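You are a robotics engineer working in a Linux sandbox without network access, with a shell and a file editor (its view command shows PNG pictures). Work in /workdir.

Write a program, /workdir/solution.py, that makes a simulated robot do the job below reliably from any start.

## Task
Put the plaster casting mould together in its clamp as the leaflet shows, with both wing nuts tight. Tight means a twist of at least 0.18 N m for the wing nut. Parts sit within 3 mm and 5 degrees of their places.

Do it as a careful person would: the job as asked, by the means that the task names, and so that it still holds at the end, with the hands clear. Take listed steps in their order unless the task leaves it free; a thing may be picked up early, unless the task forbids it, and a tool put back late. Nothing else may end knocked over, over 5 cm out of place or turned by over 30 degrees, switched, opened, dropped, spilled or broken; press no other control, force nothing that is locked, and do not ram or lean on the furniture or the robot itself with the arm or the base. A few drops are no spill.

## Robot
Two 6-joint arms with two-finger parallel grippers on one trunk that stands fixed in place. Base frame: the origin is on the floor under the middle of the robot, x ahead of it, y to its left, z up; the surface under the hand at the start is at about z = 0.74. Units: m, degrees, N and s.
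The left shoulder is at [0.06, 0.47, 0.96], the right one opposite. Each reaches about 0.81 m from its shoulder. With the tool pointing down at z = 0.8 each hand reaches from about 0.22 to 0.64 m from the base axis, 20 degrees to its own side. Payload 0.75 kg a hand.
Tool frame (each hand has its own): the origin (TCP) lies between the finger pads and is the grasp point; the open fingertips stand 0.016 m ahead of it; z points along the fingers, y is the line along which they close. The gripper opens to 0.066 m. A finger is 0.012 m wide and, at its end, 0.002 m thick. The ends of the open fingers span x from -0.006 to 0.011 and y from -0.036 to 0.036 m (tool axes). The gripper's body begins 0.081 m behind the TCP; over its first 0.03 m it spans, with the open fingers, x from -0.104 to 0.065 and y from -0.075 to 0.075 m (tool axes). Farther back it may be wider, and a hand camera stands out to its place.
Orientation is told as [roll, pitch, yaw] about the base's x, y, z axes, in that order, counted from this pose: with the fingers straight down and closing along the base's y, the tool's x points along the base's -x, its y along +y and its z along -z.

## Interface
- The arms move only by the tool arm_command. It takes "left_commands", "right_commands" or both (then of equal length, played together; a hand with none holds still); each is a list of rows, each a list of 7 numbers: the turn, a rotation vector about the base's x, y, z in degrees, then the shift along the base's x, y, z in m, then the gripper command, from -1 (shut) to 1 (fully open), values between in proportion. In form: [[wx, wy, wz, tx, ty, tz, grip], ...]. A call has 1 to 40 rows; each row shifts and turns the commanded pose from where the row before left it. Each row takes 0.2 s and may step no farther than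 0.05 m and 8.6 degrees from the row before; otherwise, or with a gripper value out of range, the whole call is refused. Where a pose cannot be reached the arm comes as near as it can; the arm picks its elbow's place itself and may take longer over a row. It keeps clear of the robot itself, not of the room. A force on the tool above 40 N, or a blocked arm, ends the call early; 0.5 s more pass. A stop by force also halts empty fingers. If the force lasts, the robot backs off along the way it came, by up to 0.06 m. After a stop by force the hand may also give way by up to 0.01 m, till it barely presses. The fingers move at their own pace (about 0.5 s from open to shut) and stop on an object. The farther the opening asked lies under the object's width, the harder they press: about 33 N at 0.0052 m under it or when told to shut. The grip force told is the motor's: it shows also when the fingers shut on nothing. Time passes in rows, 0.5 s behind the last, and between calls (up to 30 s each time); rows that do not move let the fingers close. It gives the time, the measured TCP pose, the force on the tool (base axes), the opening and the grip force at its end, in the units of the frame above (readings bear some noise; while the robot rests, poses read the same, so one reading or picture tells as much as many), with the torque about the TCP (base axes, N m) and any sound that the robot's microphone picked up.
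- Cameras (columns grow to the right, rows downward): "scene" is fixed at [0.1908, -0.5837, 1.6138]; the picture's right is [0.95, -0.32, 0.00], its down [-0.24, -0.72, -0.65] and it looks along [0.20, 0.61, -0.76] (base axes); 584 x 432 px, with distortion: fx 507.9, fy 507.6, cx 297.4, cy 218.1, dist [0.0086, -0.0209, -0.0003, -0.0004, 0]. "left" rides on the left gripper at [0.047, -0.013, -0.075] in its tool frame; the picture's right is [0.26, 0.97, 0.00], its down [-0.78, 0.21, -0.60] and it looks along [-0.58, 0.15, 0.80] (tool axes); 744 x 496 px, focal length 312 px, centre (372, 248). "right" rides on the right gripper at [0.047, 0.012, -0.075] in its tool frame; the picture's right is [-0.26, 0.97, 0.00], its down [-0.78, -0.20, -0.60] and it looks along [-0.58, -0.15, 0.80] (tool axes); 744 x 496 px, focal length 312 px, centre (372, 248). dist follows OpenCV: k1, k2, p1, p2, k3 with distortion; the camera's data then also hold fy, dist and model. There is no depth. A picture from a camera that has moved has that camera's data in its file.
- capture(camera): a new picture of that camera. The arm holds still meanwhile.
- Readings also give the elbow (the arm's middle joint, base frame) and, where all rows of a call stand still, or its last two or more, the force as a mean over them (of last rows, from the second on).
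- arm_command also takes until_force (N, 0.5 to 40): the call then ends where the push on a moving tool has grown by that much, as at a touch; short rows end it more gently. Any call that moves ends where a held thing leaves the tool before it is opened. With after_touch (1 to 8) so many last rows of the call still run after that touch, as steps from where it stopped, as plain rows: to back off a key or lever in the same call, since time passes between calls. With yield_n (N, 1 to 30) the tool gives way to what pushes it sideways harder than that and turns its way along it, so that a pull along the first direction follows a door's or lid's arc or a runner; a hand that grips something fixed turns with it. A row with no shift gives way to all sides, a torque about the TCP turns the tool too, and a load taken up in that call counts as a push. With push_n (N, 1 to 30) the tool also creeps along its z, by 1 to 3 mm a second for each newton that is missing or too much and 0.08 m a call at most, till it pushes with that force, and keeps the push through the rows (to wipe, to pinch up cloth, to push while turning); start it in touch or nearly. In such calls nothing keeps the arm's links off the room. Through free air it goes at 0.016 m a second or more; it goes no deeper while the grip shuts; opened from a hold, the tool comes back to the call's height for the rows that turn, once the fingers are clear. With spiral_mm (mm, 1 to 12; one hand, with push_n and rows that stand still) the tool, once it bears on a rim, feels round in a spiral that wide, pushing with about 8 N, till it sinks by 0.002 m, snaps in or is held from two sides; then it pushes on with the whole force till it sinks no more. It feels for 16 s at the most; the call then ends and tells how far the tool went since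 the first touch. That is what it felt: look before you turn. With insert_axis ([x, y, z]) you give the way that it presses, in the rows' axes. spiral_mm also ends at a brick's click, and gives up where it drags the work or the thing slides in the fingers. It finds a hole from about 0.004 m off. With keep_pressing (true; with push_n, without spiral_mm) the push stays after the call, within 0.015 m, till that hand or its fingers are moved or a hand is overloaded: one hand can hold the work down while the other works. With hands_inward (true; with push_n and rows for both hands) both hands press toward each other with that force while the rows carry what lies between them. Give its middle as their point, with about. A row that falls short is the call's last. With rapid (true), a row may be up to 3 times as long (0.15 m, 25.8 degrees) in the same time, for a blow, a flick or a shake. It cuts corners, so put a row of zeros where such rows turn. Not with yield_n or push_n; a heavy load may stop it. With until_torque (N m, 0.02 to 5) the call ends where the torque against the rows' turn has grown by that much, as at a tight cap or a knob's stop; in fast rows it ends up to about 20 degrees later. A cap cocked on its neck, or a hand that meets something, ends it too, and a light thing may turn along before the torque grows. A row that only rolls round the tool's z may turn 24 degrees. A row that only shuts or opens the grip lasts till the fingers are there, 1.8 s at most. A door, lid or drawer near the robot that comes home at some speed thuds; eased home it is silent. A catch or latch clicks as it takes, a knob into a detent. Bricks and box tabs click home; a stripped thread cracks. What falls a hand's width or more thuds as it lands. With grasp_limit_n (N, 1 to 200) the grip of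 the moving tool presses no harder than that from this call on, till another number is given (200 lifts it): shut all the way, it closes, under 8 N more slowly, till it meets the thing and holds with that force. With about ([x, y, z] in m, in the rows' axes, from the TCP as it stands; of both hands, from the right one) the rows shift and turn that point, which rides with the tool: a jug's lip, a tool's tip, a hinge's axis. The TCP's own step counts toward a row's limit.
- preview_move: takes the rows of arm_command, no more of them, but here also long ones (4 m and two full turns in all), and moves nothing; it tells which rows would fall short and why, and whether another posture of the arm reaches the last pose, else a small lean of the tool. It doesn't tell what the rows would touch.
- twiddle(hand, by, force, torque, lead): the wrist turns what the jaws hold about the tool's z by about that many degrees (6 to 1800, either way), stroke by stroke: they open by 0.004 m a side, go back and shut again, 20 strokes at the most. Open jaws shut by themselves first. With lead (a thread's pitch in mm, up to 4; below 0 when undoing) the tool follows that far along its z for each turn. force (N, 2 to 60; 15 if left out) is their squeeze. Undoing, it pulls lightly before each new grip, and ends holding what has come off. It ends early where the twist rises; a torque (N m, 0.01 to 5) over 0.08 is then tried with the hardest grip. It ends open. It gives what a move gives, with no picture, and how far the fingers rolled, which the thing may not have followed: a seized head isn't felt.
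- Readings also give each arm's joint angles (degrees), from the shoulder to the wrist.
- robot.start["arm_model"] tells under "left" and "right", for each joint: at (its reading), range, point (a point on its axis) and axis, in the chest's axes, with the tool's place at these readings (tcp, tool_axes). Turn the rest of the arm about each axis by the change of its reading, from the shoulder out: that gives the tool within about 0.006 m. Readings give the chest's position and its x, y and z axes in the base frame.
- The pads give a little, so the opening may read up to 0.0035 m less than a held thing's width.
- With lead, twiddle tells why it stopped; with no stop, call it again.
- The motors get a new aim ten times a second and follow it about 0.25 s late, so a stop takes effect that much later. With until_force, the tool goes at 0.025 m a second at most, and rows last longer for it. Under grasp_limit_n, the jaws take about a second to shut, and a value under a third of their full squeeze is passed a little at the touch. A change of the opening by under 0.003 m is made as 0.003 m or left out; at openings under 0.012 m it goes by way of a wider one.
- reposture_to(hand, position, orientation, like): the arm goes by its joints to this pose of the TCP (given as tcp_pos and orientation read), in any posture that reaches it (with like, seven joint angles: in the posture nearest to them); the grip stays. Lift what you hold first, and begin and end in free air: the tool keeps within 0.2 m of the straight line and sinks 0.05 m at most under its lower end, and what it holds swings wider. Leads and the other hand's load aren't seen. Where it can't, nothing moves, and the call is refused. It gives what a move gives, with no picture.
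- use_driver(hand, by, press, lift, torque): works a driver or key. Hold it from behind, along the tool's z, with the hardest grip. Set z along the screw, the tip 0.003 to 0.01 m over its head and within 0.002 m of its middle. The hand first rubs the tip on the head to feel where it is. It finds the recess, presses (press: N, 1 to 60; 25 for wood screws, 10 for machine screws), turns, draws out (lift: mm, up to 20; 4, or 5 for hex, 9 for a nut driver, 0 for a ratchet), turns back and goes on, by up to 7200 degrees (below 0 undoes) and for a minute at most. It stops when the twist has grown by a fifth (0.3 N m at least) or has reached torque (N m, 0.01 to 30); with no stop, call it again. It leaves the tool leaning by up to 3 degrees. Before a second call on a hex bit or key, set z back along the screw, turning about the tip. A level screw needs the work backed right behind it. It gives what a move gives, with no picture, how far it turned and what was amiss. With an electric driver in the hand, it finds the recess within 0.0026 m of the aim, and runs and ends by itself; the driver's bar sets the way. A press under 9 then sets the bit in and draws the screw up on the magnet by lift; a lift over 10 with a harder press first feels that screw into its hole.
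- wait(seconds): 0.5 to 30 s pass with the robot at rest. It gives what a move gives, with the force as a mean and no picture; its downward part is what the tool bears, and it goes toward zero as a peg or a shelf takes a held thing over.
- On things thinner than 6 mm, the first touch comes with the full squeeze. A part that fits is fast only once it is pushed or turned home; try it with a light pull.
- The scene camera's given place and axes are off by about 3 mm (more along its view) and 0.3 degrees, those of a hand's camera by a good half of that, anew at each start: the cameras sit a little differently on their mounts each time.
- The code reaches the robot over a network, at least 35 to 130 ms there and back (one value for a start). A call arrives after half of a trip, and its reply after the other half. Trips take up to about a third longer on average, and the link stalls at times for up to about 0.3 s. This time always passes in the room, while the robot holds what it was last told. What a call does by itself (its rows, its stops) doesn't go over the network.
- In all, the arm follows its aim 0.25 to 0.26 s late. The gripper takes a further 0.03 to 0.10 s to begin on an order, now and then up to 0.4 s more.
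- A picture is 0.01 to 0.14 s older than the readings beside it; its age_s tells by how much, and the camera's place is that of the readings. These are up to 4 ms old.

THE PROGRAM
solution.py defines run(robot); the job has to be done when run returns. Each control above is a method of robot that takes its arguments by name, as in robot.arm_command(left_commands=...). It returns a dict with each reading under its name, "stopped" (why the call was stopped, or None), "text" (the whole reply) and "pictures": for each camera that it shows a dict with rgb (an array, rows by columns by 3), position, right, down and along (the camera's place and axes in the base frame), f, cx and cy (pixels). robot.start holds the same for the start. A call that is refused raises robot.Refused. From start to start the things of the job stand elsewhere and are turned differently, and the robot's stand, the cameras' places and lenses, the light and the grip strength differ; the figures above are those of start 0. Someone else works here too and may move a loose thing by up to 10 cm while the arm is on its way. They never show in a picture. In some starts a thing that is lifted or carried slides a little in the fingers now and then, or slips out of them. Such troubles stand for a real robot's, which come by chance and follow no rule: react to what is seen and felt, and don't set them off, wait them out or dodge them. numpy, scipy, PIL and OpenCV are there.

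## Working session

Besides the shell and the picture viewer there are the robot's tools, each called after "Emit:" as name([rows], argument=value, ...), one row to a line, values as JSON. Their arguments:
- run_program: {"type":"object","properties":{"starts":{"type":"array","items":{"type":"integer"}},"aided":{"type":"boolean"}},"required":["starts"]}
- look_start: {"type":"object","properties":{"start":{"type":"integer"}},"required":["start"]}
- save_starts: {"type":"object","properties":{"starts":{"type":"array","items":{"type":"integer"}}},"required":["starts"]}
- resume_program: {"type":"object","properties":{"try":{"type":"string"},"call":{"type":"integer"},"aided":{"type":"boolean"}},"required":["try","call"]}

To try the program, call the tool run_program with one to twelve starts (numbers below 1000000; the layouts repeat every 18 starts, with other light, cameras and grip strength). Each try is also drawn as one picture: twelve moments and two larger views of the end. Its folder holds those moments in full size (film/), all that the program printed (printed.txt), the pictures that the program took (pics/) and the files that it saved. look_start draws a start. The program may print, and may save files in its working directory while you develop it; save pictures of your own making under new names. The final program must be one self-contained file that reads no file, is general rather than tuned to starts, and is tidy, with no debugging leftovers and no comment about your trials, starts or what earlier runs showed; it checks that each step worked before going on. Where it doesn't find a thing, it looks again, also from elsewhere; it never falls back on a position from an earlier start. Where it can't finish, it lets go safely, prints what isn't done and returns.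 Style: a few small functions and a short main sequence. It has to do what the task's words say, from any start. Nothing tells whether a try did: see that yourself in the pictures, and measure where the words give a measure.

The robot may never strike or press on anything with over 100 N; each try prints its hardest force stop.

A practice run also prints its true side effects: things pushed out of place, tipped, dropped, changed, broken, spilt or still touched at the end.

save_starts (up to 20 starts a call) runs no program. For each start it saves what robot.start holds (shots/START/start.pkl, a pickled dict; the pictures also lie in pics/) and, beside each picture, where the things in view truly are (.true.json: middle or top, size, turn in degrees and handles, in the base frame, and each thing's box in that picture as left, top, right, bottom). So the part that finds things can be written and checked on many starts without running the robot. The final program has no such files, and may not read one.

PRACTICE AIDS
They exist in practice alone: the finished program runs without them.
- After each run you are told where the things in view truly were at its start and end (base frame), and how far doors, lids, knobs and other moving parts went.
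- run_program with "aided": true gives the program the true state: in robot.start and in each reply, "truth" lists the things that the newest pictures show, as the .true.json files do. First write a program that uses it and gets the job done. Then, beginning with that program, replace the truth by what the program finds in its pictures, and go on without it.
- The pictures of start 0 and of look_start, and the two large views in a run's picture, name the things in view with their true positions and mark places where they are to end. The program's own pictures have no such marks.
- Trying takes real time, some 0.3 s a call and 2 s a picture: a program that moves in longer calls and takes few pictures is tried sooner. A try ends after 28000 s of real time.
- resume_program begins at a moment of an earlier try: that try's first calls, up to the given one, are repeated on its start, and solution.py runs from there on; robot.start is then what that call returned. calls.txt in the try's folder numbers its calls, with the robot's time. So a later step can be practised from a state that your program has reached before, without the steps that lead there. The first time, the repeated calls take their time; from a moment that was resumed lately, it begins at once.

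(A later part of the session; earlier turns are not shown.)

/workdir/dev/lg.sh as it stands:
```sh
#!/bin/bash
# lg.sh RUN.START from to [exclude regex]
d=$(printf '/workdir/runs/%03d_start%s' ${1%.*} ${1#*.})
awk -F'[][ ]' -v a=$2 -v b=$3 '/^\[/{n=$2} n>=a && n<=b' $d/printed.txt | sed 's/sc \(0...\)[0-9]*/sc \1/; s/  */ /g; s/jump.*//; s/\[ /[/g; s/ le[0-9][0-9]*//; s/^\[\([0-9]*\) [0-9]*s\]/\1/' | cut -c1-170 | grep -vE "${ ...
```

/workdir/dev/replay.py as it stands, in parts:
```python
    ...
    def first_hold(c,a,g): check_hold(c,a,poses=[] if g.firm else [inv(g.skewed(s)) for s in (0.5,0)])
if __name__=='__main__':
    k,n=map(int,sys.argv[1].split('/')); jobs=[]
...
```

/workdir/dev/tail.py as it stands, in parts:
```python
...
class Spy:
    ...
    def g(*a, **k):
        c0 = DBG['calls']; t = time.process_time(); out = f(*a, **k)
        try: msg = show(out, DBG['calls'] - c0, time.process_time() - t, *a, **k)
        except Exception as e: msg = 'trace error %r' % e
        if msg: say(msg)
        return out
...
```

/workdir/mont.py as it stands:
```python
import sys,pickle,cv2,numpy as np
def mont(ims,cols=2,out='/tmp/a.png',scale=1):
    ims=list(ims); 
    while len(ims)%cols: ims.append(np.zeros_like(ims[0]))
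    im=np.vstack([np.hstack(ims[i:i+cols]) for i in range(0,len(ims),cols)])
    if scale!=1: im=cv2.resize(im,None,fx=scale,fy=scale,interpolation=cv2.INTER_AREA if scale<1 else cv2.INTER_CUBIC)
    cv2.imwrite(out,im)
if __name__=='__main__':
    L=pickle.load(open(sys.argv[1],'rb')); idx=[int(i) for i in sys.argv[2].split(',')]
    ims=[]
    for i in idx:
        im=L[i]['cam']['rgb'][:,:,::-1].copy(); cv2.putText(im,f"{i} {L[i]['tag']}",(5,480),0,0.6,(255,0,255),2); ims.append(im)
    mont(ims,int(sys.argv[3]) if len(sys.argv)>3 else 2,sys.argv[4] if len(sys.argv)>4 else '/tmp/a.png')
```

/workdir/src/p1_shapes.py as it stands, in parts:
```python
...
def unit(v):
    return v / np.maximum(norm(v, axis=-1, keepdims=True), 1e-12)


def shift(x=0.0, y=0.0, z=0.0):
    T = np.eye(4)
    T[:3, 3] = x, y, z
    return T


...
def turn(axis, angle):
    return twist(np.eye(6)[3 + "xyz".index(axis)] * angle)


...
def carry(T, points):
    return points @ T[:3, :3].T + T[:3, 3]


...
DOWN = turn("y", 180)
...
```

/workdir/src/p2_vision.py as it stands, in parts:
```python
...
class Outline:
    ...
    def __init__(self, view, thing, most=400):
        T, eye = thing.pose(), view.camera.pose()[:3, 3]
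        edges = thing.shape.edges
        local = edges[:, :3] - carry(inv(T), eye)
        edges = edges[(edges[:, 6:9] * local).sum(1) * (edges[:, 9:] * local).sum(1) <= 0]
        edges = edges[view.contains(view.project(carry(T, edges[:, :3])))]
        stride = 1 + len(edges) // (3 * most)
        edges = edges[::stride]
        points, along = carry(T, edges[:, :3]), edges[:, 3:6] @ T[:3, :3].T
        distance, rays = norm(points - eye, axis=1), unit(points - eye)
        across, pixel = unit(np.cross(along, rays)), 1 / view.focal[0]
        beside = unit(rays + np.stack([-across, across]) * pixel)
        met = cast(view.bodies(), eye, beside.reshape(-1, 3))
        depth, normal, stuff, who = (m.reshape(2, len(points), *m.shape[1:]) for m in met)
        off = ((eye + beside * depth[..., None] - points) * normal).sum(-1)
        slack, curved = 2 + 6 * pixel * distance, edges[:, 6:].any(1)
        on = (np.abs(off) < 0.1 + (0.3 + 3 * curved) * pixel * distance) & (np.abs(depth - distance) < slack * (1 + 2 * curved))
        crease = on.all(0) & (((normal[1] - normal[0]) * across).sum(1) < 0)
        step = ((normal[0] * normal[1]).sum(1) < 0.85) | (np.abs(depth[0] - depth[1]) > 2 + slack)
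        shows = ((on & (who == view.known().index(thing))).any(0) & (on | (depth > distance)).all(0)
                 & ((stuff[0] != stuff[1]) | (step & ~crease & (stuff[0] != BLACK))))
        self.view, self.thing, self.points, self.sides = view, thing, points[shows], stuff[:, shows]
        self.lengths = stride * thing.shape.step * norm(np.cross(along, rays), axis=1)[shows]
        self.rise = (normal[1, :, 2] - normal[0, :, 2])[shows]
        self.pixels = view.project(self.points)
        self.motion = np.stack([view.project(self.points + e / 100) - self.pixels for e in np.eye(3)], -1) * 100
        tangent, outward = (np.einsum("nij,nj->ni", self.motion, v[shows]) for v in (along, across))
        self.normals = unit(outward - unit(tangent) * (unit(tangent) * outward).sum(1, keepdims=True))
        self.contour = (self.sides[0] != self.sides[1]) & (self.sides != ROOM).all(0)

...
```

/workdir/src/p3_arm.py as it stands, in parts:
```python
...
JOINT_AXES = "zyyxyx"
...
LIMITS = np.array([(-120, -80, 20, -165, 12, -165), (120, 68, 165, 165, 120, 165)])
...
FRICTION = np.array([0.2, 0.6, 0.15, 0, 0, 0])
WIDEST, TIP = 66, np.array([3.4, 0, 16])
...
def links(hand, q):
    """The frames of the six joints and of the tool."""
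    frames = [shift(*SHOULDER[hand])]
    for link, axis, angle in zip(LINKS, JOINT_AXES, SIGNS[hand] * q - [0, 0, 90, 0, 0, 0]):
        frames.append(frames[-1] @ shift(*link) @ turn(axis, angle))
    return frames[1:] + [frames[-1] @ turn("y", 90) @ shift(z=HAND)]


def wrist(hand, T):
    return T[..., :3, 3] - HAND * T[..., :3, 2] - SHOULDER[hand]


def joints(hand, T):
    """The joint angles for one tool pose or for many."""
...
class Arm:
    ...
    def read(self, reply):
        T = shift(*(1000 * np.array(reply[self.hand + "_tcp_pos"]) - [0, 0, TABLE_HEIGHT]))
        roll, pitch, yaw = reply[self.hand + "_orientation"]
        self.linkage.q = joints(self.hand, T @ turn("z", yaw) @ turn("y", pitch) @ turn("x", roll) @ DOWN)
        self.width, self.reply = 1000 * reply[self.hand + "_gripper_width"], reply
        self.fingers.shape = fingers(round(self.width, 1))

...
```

```bash
cd /workdir/dev; ./lg.sh 50.22 0 9785 'look|settle|MARK|held|PICK|PLACE' | cut -c1-170
```

```text
633 RESULT (7, 6, [(16, 10, 1)]) back dir 211 r 325 lean 23 [-6.5 23.8] 0 [-6.5 23.7] F 3 15 [-5.3 23.6] 88 -> 90 same
643 STOPPED stopped in row 2 (right hand): the force on the tool passed its limit at 43 N (the readings are from after the stop); the commanded pose is now the measured o
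649 RESULT (7, 5, [(16, 9, 1), (20, 15, 1)]) back dir 210 r 321 lean 22 [-6.5 23.8] 0 [-6.3 23.7] F 4 13 [-3.7 25. ] 90 -> 90 same
663 RESULT (7, 4, [(20, 14, 0.12)]) back dir 210 r 320 lean 22 [-5.8 23.6] 0 [-5. 23.6] F 3 13 [-4.4 23.2] 87 -> 90 same
678 RESULT (7, 4, [(18, 13, 1)]) back dir 210 r 319 lean 22 [-6.2 23.7] 0 [-5.7 23.6] F 2 12 [-3.8 23.7] 84 -> 90 same
692 RESULT (7, 6, [(16, 10, 1)]) back dir 211 r 317 lean 22 [-6.2 23.6] 0 [-6. 23.6] F 4 13 [-1.6 23.5] 77 -> 90 same
707 RESULT (7, 5, [(16, 9, 1), (20, 15, 1)]) back dir 212 r 315 lean 22 [-7.4 23.4] 0 [-7.3 23.3] F 5 11 [-3.7 23.2] 83 -> 90 same
722 RESULT (7, 4, [(20, 14, 0.12)]) back dir 212 r 314 lean 22 [-6.7 23.7] 0 [-6.6 23.6] F 4 13 [-5.6 23.5] 88 -> 90 same
737 RESULT (7, 4, [(18, 13, 1)]) back dir 212 r 311 lean 22 [-5.9 23.7] 0 [-5.8 23.8] F 1 17 [-5.6 23.5] 90 -> 90 same
751 RESULT (7, 6, [(16, 10, 1)]) back dir 212 r 307 lean 22 [-5.5 23.6] 0 [-4.9 23.6] F 3 12 [0.9 23.3] 63 -> 90 same
760 STOPPED stopped in row 2 (right hand): the force on the tool passed its limit at 40 N (the readings are from after the stop); the commanded pose is now the measured o
766 RESULT (7, 5, [(16, 9, 1), (20, 15, 1)]) back dir 216 r 309 lean 22 [-6.4 23.9] 0 [-6. 23.8] F 4 14 [-4.5 25.3] 90 -> 90 same
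778 STOPPED stopped in row 5 (right hand): the force on the tool passed its limit at 45 N (the readings are from after the stop); the commanded pose is now the measured o
784 RESULT (7, 4, [(20, 14, 0.12)]) back dir 216 r 309 lean 22 [-5.3 23.5] 0 [-5.3 23.6] F 4 15 [-2.2 24.7] 90 -> 90 same
799 RESULT (7, 4, [(18, 13, 1)]) back dir 216 r 309 lean 22 [-5.6 23.4] 0 [-5.7 23.2] F 1 15 [-4.4 23.4] 87 -> 90 same
814 RESULT (7, 6, [(16, 10, 1)]) back dir 216 r 306 lean 22 [-6. 23.6] 0 [-6.1 23.5] F 3 16 [-4.3 23.2] 86 -> 90 same
823 STOPPED stopped in row 2 (right hand): the force on the tool passed its limit at 55 N (the readings are from after the stop); the commanded pose is now the measured o
829 RESULT (7, 5, [(16, 9, 1), (20, 15, 1)]) back dir 217 r 303 lean 22 [-5.6 23.6] 0 [-5.6 23.6] F 2 18 [-0.6 24.4] 79 -> 90 same
839 STOPPED stopped in row 5 (right hand): the force on the tool passed its limit at 42 N (the readings are from after the stop); the commanded pose is now the measured o
845 RESULT (7, 4, [(20, 14, 0.12)]) back dir 218 r 302 lean 22 [-6.7 23.7] 0 [-6.7 23.8] F 4 11 [-5.8 25.3] 90 -> 90 same
856 STOPPED stopped in row 1 (right hand): the force on the tool passed its limit at 40 N (the readings are from after the stop); the commanded pose is now the measured o
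862 RESULT (7, 4, [(18, 13, 1)]) back dir 219 r 300 lean 22 [-4.9 23.7] 0 [-4.9 23.6] F 1 16 [-4.5 24.8] 90 -> 90 same
872 STOPPED stopped in row 1 (right hand): the force on the tool passed its limit at 44 N (the readings are from after the stop); the commanded pose is now the measured o
878 RESULT (7, 6, [(16, 10, 1)]) back dir 219 r 298 lean 22 [-4.9 23.9] 0 [-4.7 23.9] F 3 16 [3.9 23.2] 88 -> 90 same
890 TEXT heard: crash
Traceback (most recent call last):
 File "solution.py", line 1867, in run
 if tipped(th.pose()): flick(c,th,name)
 ~~~~~^^^^^^^^^^^
 File "solution.py", line 1816, in flick
 say('RESULT',name,'back' if back else 'ridge','dir %.0f'%((bearing(ahead)-bearing(P[:3,3]-SHOULDER[a.hand]))%360),'r %.0f'%norm((P[:3,3]-SHOULDER[a.hand])[:2]),'lean %.0
 ~~~~~~~^^^^
 File "solution.py", line 1785, in tr_side
 m=th.middle(); x=min([x for x in DBG['truth'] if 'side' in x['name']],key=lambda x:norm(np.array(x['centre'][:2])*1000-m[:2]))
 File "solution.py", line 295, in middle
 return carry(self.pose(), self.shape.centre)
 ~~~~~~~~~^^
 File "solution.py", line 278, in pose
 return self.parent.pose() @ self.local() if self.parent else self.local()
 ~~~~~~~~~~^^
 File "solution.py", line 275, in local
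 return self.anchor @ twist(self.belief.mean[self.i])
 ~~~~~~~~~~~~^~~~~~~~~~~~~~~~~~~~~~~~~~~~~~~~~
ValueError: matmul: Input operand 0 does not have enough dimensions (has 0, gufunc core with signature (n?,k),(k,m?)->(n?,m?) requires 1)
```

```bash
cd /workdir/dev; cat > sim2.py <<'EOF'
from lib import *
K0=np.array([85,280,220,35,90,10.])*1000; F0=np.array([.3,2,1,.1,.1,.02])*1000   # N mm
def posture(r,d,lean,side=0):
    p=np.array([60+r,-470,22.]); T=None; best=1e9
    for fl in (90,270):
        X=shift(*p)@turn('z',d+180)@turn('x',side)@turn('y',lean*SG)@turn('z',fl)@DOWN@shift(*-TIP); q=joints('right',X)
        if abs(q[5])<best: best,T=abs(q[5]),X
    q=joints('right',T); F=links('right',q); tip=carry(T,TIP)
    J=np.array([np.cross(f[:3,'xyz'.index(a)],tip-f[:3,3]) for f,a in zip(F,JOINT_AXES)]).T
    R=turn('z',d)[:3,:3]; W=np.array([f[:3,'xyz'.index(a)] for f,a in zip(F,JOINT_AXES)]).T
    return R.T@J, np.linalg.pinv(np.vstack([R.T@J,W]))[:,:3]     # rows: ahead, lateral, up
SG=-1
class Sim:
    def __init__(s,post,rs,u0=5,ridge=False,mu=(.55,.8),uerr=1.3):
        s.J=np.array([p[0] for p in post]); s.Ji=np.array([p[1] for p in post]); n=s.n=len(post); U=lambda a,b,*k:rs.uniform(a,b,(n,*k))
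        s.K=K0*U(.85,1.15,6); s.B=s.K*U(.08,.16,1)*U(.8,1.2,6); s.f=F0*U(.7,1.4,6); s.mf=U(*mu); s.mt=U(*mu); s.m=U(.11,.2); s.kf=U(3,8)
        s.ridge=ridge
        if ridge: a=np.radians(5.1); R=np.array([[np.cos(a),-np.sin(a)],[np.sin(a),np.cos(a)]]); s.e=R@[0,29.2]; s.e2=R@[-70,29.2]; s.com=R@[-33,17.7]; s.low=np.array([[0,0],[-70.3,0],s.e]); s.up=85
        else: s.e=np.array([0,22.8]); s.e2=np.array([-70,13.8]); s.com=np.array([-33,11.5]); s.low=np.array([[0,0],[-70,0],[0,29.2]]); s.up=90
        s.t=unit(s.e2-s.e); s.nrm=np.array([s.t[1],-s.t[0]]); s.u0=u0
        s.x=np.tile(s.com,(n,1)).astype(float); s.v=np.zeros((n,2)); s.a=np.zeros(n); s.w=np.zeros(n)
        s.p0=s.e+s.t*u0+[0,4]+np.c_[rs.normal(0,uerr,n),rs.normal(0,.7,n)]
        s.q=np.zeros((n,6)); s.c=s.f/s.K*U(-1,1,6); s.c[:,1]=s.f[:,1]/s.K[:,1]*U(-1,1); s.sag=np.zeros((n,6))
        s.st=np.zeros((n,3)); s.sf=np.zeros((n,2)); s.sl=np.zeros(n); s.fmax=np.zeros(n); s.F=np.zeros((n,3)); s.vmax=np.zeros(n); s.on=np.ones(n,bool)
    def tip(s): return np.einsum('nij,nj->ni',s.J,s.q)
    def give(s,F): return np.einsum('nij,ni->nj',s.J,F)/K0
    def move(s,d): return np.einsum('nij,nj->ni',s.Ji,d)
    def go(s,c,T=.2,rest=.55,dt=4e-4):
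        c0=s.c.copy(); I=s.m*(70**2+25**2)/12/1000; m=s.m/1000
        for k in range(int((T+rest)/dt)):
            s.c=c0+(c-c0)*min(1,k*dt/T)
            co,si=np.cos(s.a),np.sin(s.a); rot=lambda p:np.stack([co*p[0]+si*p[1],-si*p[0]+co*p[1]],1)   # clockwise
            F=np.c_[0*co,-9.81*s.m]; M=np.zeros(s.n)
            for i,p in enumerate(s.low):
                r=rot(p-s.com); vx,vz=s.v[:,0]+s.w*r[:,1],s.v[:,1]-s.w*r[:,0]; pen=-(s.x[:,1]+r[:,1])
                N=np.maximum(0,(pen>0)*(30*pen-.06*vz)); s.st[:,i]=np.clip(s.st[:,i]-15*vx*dt,-s.mt*N,s.mt*N); fx=np.clip(s.st[:,i]-.03*vx,-s.mt*N,s.mt*N)
                F[:,0]+=fx; F[:,1]+=N; M+=fx*r[:,1]-N*r[:,0]
            tip=s.tip(); tv=(tip-s.last)/dt if k else 0*tip; s.last=tip; t,nn,e=rot(s.t),rot(s.nrm),s.x+rot(s.e-s.com); G=np.zeros((s.n,3)); Ns=0
            for i,o in enumerate(((1.6,-.4),(-1.6,.3))):
                p=s.p0+tip[:,[0,2]]+o; u=((p-e)*t).sum(1); pen=-((p-e)*nn).sum(1); r=p-s.x
                rel=tv[:,[0,2]]-s.v-np.stack([s.w*r[:,1],-s.w*r[:,0]],1); N=(pen>0)*(pen<9)*(u>0)*s.on*np.maximum(0,s.kf*pen-.01*(rel*nn).sum(1))
                s.sf[:,i]=np.clip(s.sf[:,i]+s.kf*(rel*t).sum(1)*dt,-s.mf*N,s.mf*N); f=s.sf[:,i,None]*t-N[:,None]*nn
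                F+=f; M+=f[:,0]*r[:,1]-f[:,1]*r[:,0]; G[:,0]-=f[:,0]; G[:,2]-=f[:,1]; Ns=Ns+N
            s.u=u; s.on&=u>-.3
            s.sl=np.clip(s.sl+3*tv[:,1]*dt,-.8*Ns,.8*Ns); G[:,1]=-s.sl; s.F=-G; s.fmax=np.maximum(s.fmax,norm(G,axis=1))
            tq=s.K*(s.c-s.q)+np.einsum('nij,ni->nj',s.J,G); s.q+=dt*(tq-np.clip(tq,-s.f,s.f))/s.B
            s.v+=dt*F/m[:,None]; s.w+=dt*M/I; s.x+=dt*s.v; s.a+=dt*s.w; s.vmax=np.maximum(s.vmax,norm(s.v,axis=1))
    def theta(s): return np.degrees(s.a)
FR=np.radians(FRICTION)
if __name__=='__main__':
    np.set_printoptions(precision=2)
    for r,d,l in ((320,210,2),(320,210,22),(450,90,15),(450,0,12),(520,180,25)):
        J,_=posture(r,d,l); print(r,d,l,(J/K0@J.T).ravel())
    rs=np.random.default_rng(0); V=lambda x,z,n:np.c_[x+np.zeros(n),np.zeros(n),z+np.zeros(n)]
    for lean,u0 in ((2,5),(22,6)):
      for fwd,dn in ((16,9),(32,10)):
        s=Sim([posture(320,210,lean)]*10,rs,u0); n=s.n; hd=lambda d:np.sign(d)*FR
        d=s.move(V(0,-4,n))+s.give(V(0,-7,n)); s.go(s.c+d+2*hd(d)*[0,1,0,0,0,0]*.7); print('Fv',-s.F[:,2].round())
        s.go(s.c+s.give(V(6,0,n))); s.go(s.c+s.move(V(fwd,-dn,n))); print(lean,fwd,s.theta().round(),s.u.round(),s.fmax.round())
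EOF
time python sim2.py
```

```text
320 210 2 [ 1.61 -0.03 -0.52 -0.03  1.62  0.3  -0.52  0.3   0.5 ]
320 210 22 [ 1.09  0.02 -0.52  0.02  1.88  0.36 -0.52  0.36  0.52]
450 90 15 [ 3.18 -0.   -0.12 -0.    1.41 -0.73 -0.12 -0.73  0.99]
450 0 12 [ 1.29 -0.01  0.56 -0.01  3.52 -0.01  0.56 -0.01  0.93]
520 180 25 [ 1.33  0.01 -1.13  0.01  3.32 -0.01 -1.13 -0.01  1.47]
Fv [10. 11. 12. 11. 13.  6. 13.  8. 10. 10.]
2 16 [203. 203. 203.   1. 203.  90.   1.  90. 203. 115.] [-5.  1. -5.  6. -3.  7.  7.  7. -4.  6.] [30. 32. 31. 31. 44. 31. 37. 24. 28. 33.]
Fv [ 6. 15.  2.  6.  4. 11. 12.  9.  7. 14.]
2 32 [203. 203. 203. 203. 203. 203. 203. 203. 203. 203.] [ 0.  3.  1.  3.  3. 13.  9.  7.  7.  6.] [32. 29. 22. 28. 24. 25. 25. 27. 24. 39.]
Fv [12.  6. 15. 13. 13. 14.  9. 11. 14. 11.]
22 16 [102.  84. 201. 203.   9. 203.  39. 203.  19.  78.] [ 4.  4. -3. -3.  6. -4.  6. -4.  6. -1.] [26. 31. 33. 33. 32. 39. 35. 34. 37. 37.]
Fv [13.  3. 13. 14. 13. 11. 13. 12. 10. 16.]
22 32 [191.  88. 203. 203. 203. 203. 203. 203. 203. 203.] [5. 6. 6. 4. 4. 3. 4. 6. 2. 5.] [33. 17. 26. 29. 34. 21. 34. 32. 35. 39.]
real	0m4.987s
user	0m4.873s
sys	0m0.056s
```

```bash
cd /workdir/dev; cat > /tmp/x.py <<'EOF'
from sim2 import *
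np.set_printoptions(precision=0)
rs=np.random.default_rng(0); V=lambda x,z,n:np.c_[x+np.zeros(n),np.zeros(n),z+np.zeros(n)]
for mu in ((.55,.6),(.8,.85)):
    s=Sim([posture(320,210,2)]*8,rs,5,mu=mu,uerr=.3); n=s.n; hd=lambda d:np.sign(d)*FR
    d=s.move(V(0,-4,n))+s.give(V(0,-8,n)); s.go(s.c+d+2*hd(d)*[0,1,0,0,0,0]); print('Fv',-s.F[:,2].round())
    for k in range(10):
        s.go(s.c+s.give(V(1.3,0,n))); print(k,'th',s.theta().round(),'u',s.u.round(),'Fv',-s.F[:,2].round(),'tip',s.tip()[:,0].round())
EOF
PYTHONPATH=.:$PYTHONPATH python /tmp/x.py
```

```text
Fv [11. 25. 16. 13. 21. 17. 13. 15.]
0 th [0. 1. 0. 0. 1. 0. 0. 0.] u [6. 6. 6. 5. 5. 6. 5. 6.] Fv [11. 25. 17. 13. 21. 17. 13. 16.] tip [1. 1. 1. 2. 2. 1. 2. 1.]
1 th [0. 1. 0. 0. 1. 0. 0. 0.] u [6. 6. 6. 5. 5. 6. 5. 5.] Fv [11. 25. 17. 14. 22. 18. 13. 16.] tip [1. 1. 1. 2. 2. 1. 2. 1.]
2 th [0. 1. 0. 0. 1. 0. 0. 0.] u [6. 6. 6. 5. 5. 6. 5. 5.] Fv [11. 25. 17. 14. 22. 18. 13. 16.] tip [1. 1. 1. 2. 2. 2. 2. 1.]
3 th [0. 1. 0. 0. 1. 0. 0. 0.] u [6. 6. 6. 5. 5. 6. 5. 5.] Fv [11. 26. 17. 14. 22. 18. 14. 16.] tip [1. 1. 1. 2. 2. 2. 2. 2.]
4 th [0. 1. 0. 0. 1. 1. 0. 0.] u [6. 6. 6. 5. 5. 5. 4. 5.] Fv [11. 26. 17. 14. 22. 18. 14. 16.] tip [2. 1. 2. 3. 2. 2. 2. 2.]
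5 th [2. 1. 1. 0. 1. 1. 4. 0.] u [6. 6. 6. 4. 5. 5. 4. 5.] Fv [13. 26. 17. 14. 22. 18. 15. 16.] tip [3. 1. 2. 3. 2. 2. 4. 2.]
6 th [ 6.  1.  5.  3.  5.  4. 65.  3.] u [6. 6. 6. 4. 5. 5. 5. 5.] Fv [14. 26. 19. 15. 24. 20.  2. 17.] tip [ 4.  2.  3.  4.  4.  3. 20.  3.]
7 th [63.  1. 10. 16. 89. 13. 73. 70.] u [6. 5. 6. 5. 9. 5. 5. 6.] Fv [ 2. 26. 21. 21.  0. 22.  0. -0.] tip [21.  2.  5.  8. 22.  6. 22. 21.]
8 th [78.  5. 90. 76. 90. 69. 90. 90.] u [ 6.  5. 10.  5.  6. -3. 10.  9.] Fv [-0. 28.  0. -0.  0.  0. -0.  0.] tip [24.  3. 22. 25. 25. 23. 23. 24.]
9 th [ 90. 101.  90.  90.  90.   0.  90.  90.] u [ 10.   8.   8.   9.   5. -28.   9.   8.] Fv [0. 0. 0. 0. 0. 0. 0. 0.] tip [25. 23. 23. 26. 26. 24. 25. 26.]
Fv [ 8. 16.  7. 21. 19. 17. 15. 17.]
0 th [0. 0. 0. 1. 0. 0. 0. 0.] u [5. 6. 6. 5. 5. 5. 6. 5.] Fv [ 8. 16.  8. 21. 19. 18. 15. 18.] tip [1. 1. 1. 2. 2. 2. 2. 2.]
1 th [0. 0. 0. 1. 0. 0. 0. 0.] u [5. 6. 5. 5. 5. 5. 6. 5.] Fv [ 8. 17.  8. 22. 20. 18. 15. 18.] tip [1. 1. 1. 2. 2. 2. 2. 2.]
2 th [0. 0. 0. 1. 1. 0. 0. 0.] u [5. 6. 5. 4. 5. 4. 5. 5.] Fv [ 8. 17.  8. 22. 20. 18. 15. 18.] tip [1. 2. 1. 2. 2. 2. 2. 2.]
3 th [0. 0. 0. 1. 1. 1. 0. 1.] u [5. 6. 5. 4. 5. 4. 5. 4.] Fv [ 9. 17.  8. 22. 20. 18. 15. 18.] tip [1. 2. 1. 3. 2. 2. 2. 2.]
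4 th [1. 0. 1. 1. 1. 1. 0. 1.] u [5. 5. 5. 4. 5. 4. 5. 4.] Fv [ 9. 17.  9. 22. 20. 18. 16. 18.] tip [2. 2. 2. 3. 2. 3. 2. 2.]
5 th [4. 1. 5. 1. 3. 1. 1. 1.] u [5. 5. 5. 4. 5. 4. 5. 4.] Fv [11. 17. 12. 22. 21. 19. 16. 18.] tip [3. 2. 3. 3. 3. 3. 3. 2.]
6 th [11.  4. 16. 48. 50. 11.  7.  6.] u [5. 5. 5. 4. 5. 4. 5. 4.] Fv [16. 19. 17. 14. 13. 22. 19. 21.] tip [ 6.  3.  7. 18. 18.  6.  5.  4.]
7 th [49. 33. 60. 90. 83. 79. 80. 75.] u [5. 5. 5. 8. 5. 4. 6. 4.] Fv [ 9. 22.  5.  0. -0.  0.  0.  1.] tip [18. 13. 22. 25. 24. 25. 24. 23.]
8 th [67. 84. 67. 90. 90. 90. 90. 84.] u [5. 6. 5. 7. 7. 8. 8. 7.] Fv [ 3. -0.  3.  0.  0. -0. -0. -0.] tip [23. 26. 24. 26. 25. 26. 25. 24.]
9 th [69. 90. 70. 90. 90. 90. 90. 90.] u [5. 7. 5. 6. 7. 7. 8. 9.] Fv [2. 0. 1. 0. 0. 0. 0. 0.] tip [24. 27. 25. 28. 26. 26. 26. 25.]
```

```bash
cd /workdir/dev; python - <<'EOF'
s=open('sim2.py').read()
s=s.replace("s.a+=dt*s.w;","s.a+=dt*s.w; hit=s.a>np.radians(s.up-3); s.wend=np.where(hit&~s.done,s.w,s.wend); s.done|=hit; s.v[s.done]=0; s.w[s.done]=0; s.on&=~s.done;")
s=s.replace("s.on=np.ones(n,bool)","s.on=np.ones(n,bool); s.done=np.zeros(n,bool); s.wend=np.zeros(n)")
open('sim2.py','w').write(s)
EOF
cat > sim3.py <<'EOF'
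from sim2 import *
rs=np.random.default_rng(1); POST=[]; INFO=[]
while len(POST)<300:
    r,d,l,sd=rs.uniform(320,640),rs.uniform(0,360),rs.choice([12,22,22,32]),rs.choice([-20,-10,0,0,10,20])
    X=shift(60+r,-470,22)@turn('z',d+180)@turn('x',sd)@turn('y',-l)@turn('z',90)@DOWN@shift(*-TIP); q=joints('right',X)
    if norm(wrist('right',X))<590 and ((q>LIMITS[0])&(q<LIMITS[1]))[:5].all(): POST.append(posture(r,d,l,sd)); INFO.append((r,d,l))
INFO=np.array(INFO); D=np.abs((INFO[:,1]+180)%360-180)
def V(x,z): x,z=np.broadcast_arrays(x,z); return np.c_[x+np.zeros(len(POST)),np.zeros(len(POST)),z+np.zeros(len(POST))]
def report(s,name,k=None):
    ok=s.done|(s.theta()>(62 if s.ridge else 74)); g=[D<45,(D>=45)&(D<135),D>=135]
    print(name,'ok out/tan/in',[round(ok[m].mean(),2) for m in g],'off %.2f stuck %.2f'%((~ok&~s.on).mean(),(~ok&s.on&(s.theta()<20)).mean()),'fmax',np.percentile(s.fmax,[50,90,100]).round(),'v',np.percentile(s.vmax,[90,100]).round(),'w',np.percentile(s.wend,[50,95]).round(),'' if k is None else 'calls %.1f'%k.mean(),flush=True)
def policy(Fv=8,u0=5,df=1.3,dx=1.,kap=1.,F0=12,ridge=False,mu=(.55,.8),steps=18,stop=10,first=3,prog=1.5):
    s=Sim(POST,np.random.default_rng(2),u0,ridge,mu); n=s.n; H=29 if ridge else 23.3; a0=np.arctan2(u0+2.6*ridge,H)
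    head=np.sign(s.c); 
    def follow(d,T=.2,act=None):
        nonlocal head
        act=np.ones(n,bool) if act is None else act
        h=np.where((np.abs(d)>np.radians(.08))&act[:,None],np.sign(d),head); c=s.c+act[:,None]*d+FR*(h-head); head=h; s.go(c,T,.45)
    follow(s.move(V(0,-4))+s.give(V(0,-Fv)),.4); t0=s.tip(); last=t0; k=np.zeros(n); 
    def F(th): al=np.maximum(a0-1.2*th+.25,-.4); return F0*V(np.sin(al),-np.cos(al))
    th0=np.zeros(n)
    for i in range(steps):
        t=s.tip(); g=t-t0; act=(-g[:,2]<stop)
        if not (act&~s.done&s.on).any(): break
        k+=act; th=np.clip(np.hypot(g[:,0],g[:,2])/H,0,1.3); tan=V(np.cos(th-a0),-np.sin(th-a0)); moved=(th-th0)*H
        d=kap*(s.move((t-last)*[1,0,1])+s.give(F(th)-F(th0)))+s.give(tan*(df*(moved<prog)+first*(i==0))[:,None])+s.move(dx*tan)
        follow(d,act=act); last=t; th0=th
    return s,k
if __name__=='__main__':
    for a in sys.argv[1:]:
        s,k=eval('policy(%s)'%a); report(s,a,k)
EOF
(python sim3.py "kap=0,dx=0,prog=99" "kap=0,dx=1.5,df=.8,prog=99" "kap=1,dx=0" "kap=1,dx=1" > /tmp/o1 &  python sim3.py "kap=1,dx=2,df=.5" "kap=1,dx=1,F0=6" "kap=1,dx=1,u0=4" "kap=1,dx=1,stop=13" > /tmp/o2; wait; cat /tmp/o1 /tmp/o2) 2>&1 | sed 's/np.float64//g'
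```

```text
kap=0,dx=0,prog=99 ok out/tan/in [(0.0), (0.33), (0.86)] off 0.50 stuck 0.02 fmax [13. 28. 39.] v [486. 580.] w [ 0. 16.] calls 10.7
kap=0,dx=1.5,df=.8,prog=99 ok out/tan/in [(0.52), (0.34), (0.56)] off 0.49 stuck 0.00 fmax [10. 14. 18.] v [543. 584.] w [0. 4.] calls 7.0
kap=1,dx=0 ok out/tan/in [(0.62), (0.56), (0.63)] off 0.33 stuck 0.01 fmax [13. 23. 38.] v [499. 584.] w [0. 7.] calls 9.7
kap=1,dx=1 ok out/tan/in [(0.73), (0.48), (0.27)] off 0.53 stuck 0.00 fmax [10. 14. 18.] v [493. 583.] w [0. 4.] calls 6.6
kap=1,dx=2,df=.5 ok out/tan/in [(0.89), (0.58), (0.22)] off 0.46 stuck 0.00 fmax [10. 14. 18.] v [463. 583.] w [0. 4.] calls 6.2
kap=1,dx=1,F0=6 ok out/tan/in [(0.66), (0.37), (0.33)] off 0.57 stuck 0.00 fmax [10. 14. 18.] v [561. 583.] w [0. 4.] calls 5.2
kap=1,dx=1,u0=4 ok out/tan/in [(0.66), (0.5), (0.22)] off 0.51 stuck 0.00 fmax [10. 15. 31.] v [495. 583.] w [0. 4.] calls 6.1
kap=1,dx=1,stop=13 ok out/tan/in [(0.8), (0.48), (0.28)] off 0.53 stuck 0.00 fmax [10. 14. 18.] v [493. 583.] w [0. 4.] calls 7.0
```

```bash
cd /workdir; ls; wc -l src/*.py; cat build.py; ls runs | tail -5
```

```text
base.py
build.py
dev
mont.py
old
pics
runs
shots
solution.py
src
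start0
survey.py
topview.py
  215 src/p1_shapes.py
  452 src/p2_vision.py
  193 src/p3_arm.py
  180 src/p4_cell.py
  169 src/p5_plan.py
  275 src/p6_handle.py
   92 src/p6z_tipped.py
  101 src/p7_nuts.py
   25 src/p8_main.py
 1702 total
import sys,glob
parts=[open(f).read() for f in sorted(glob.glob('/workdir/src/p*.py'))]
if len(sys.argv)>1: parts+=[open('/workdir/dev/tail.py').read()]+[open('/workdir/dev/'+a).read() for a in sys.argv[1:]]
src=''.join(parts); compile(src,'solution.py','exec'); open('/workdir/solution.py','w').write(src); print(src.count('\n'),'lines')
046_start22
047_start22
048_start22
049_start22
050_start22
```

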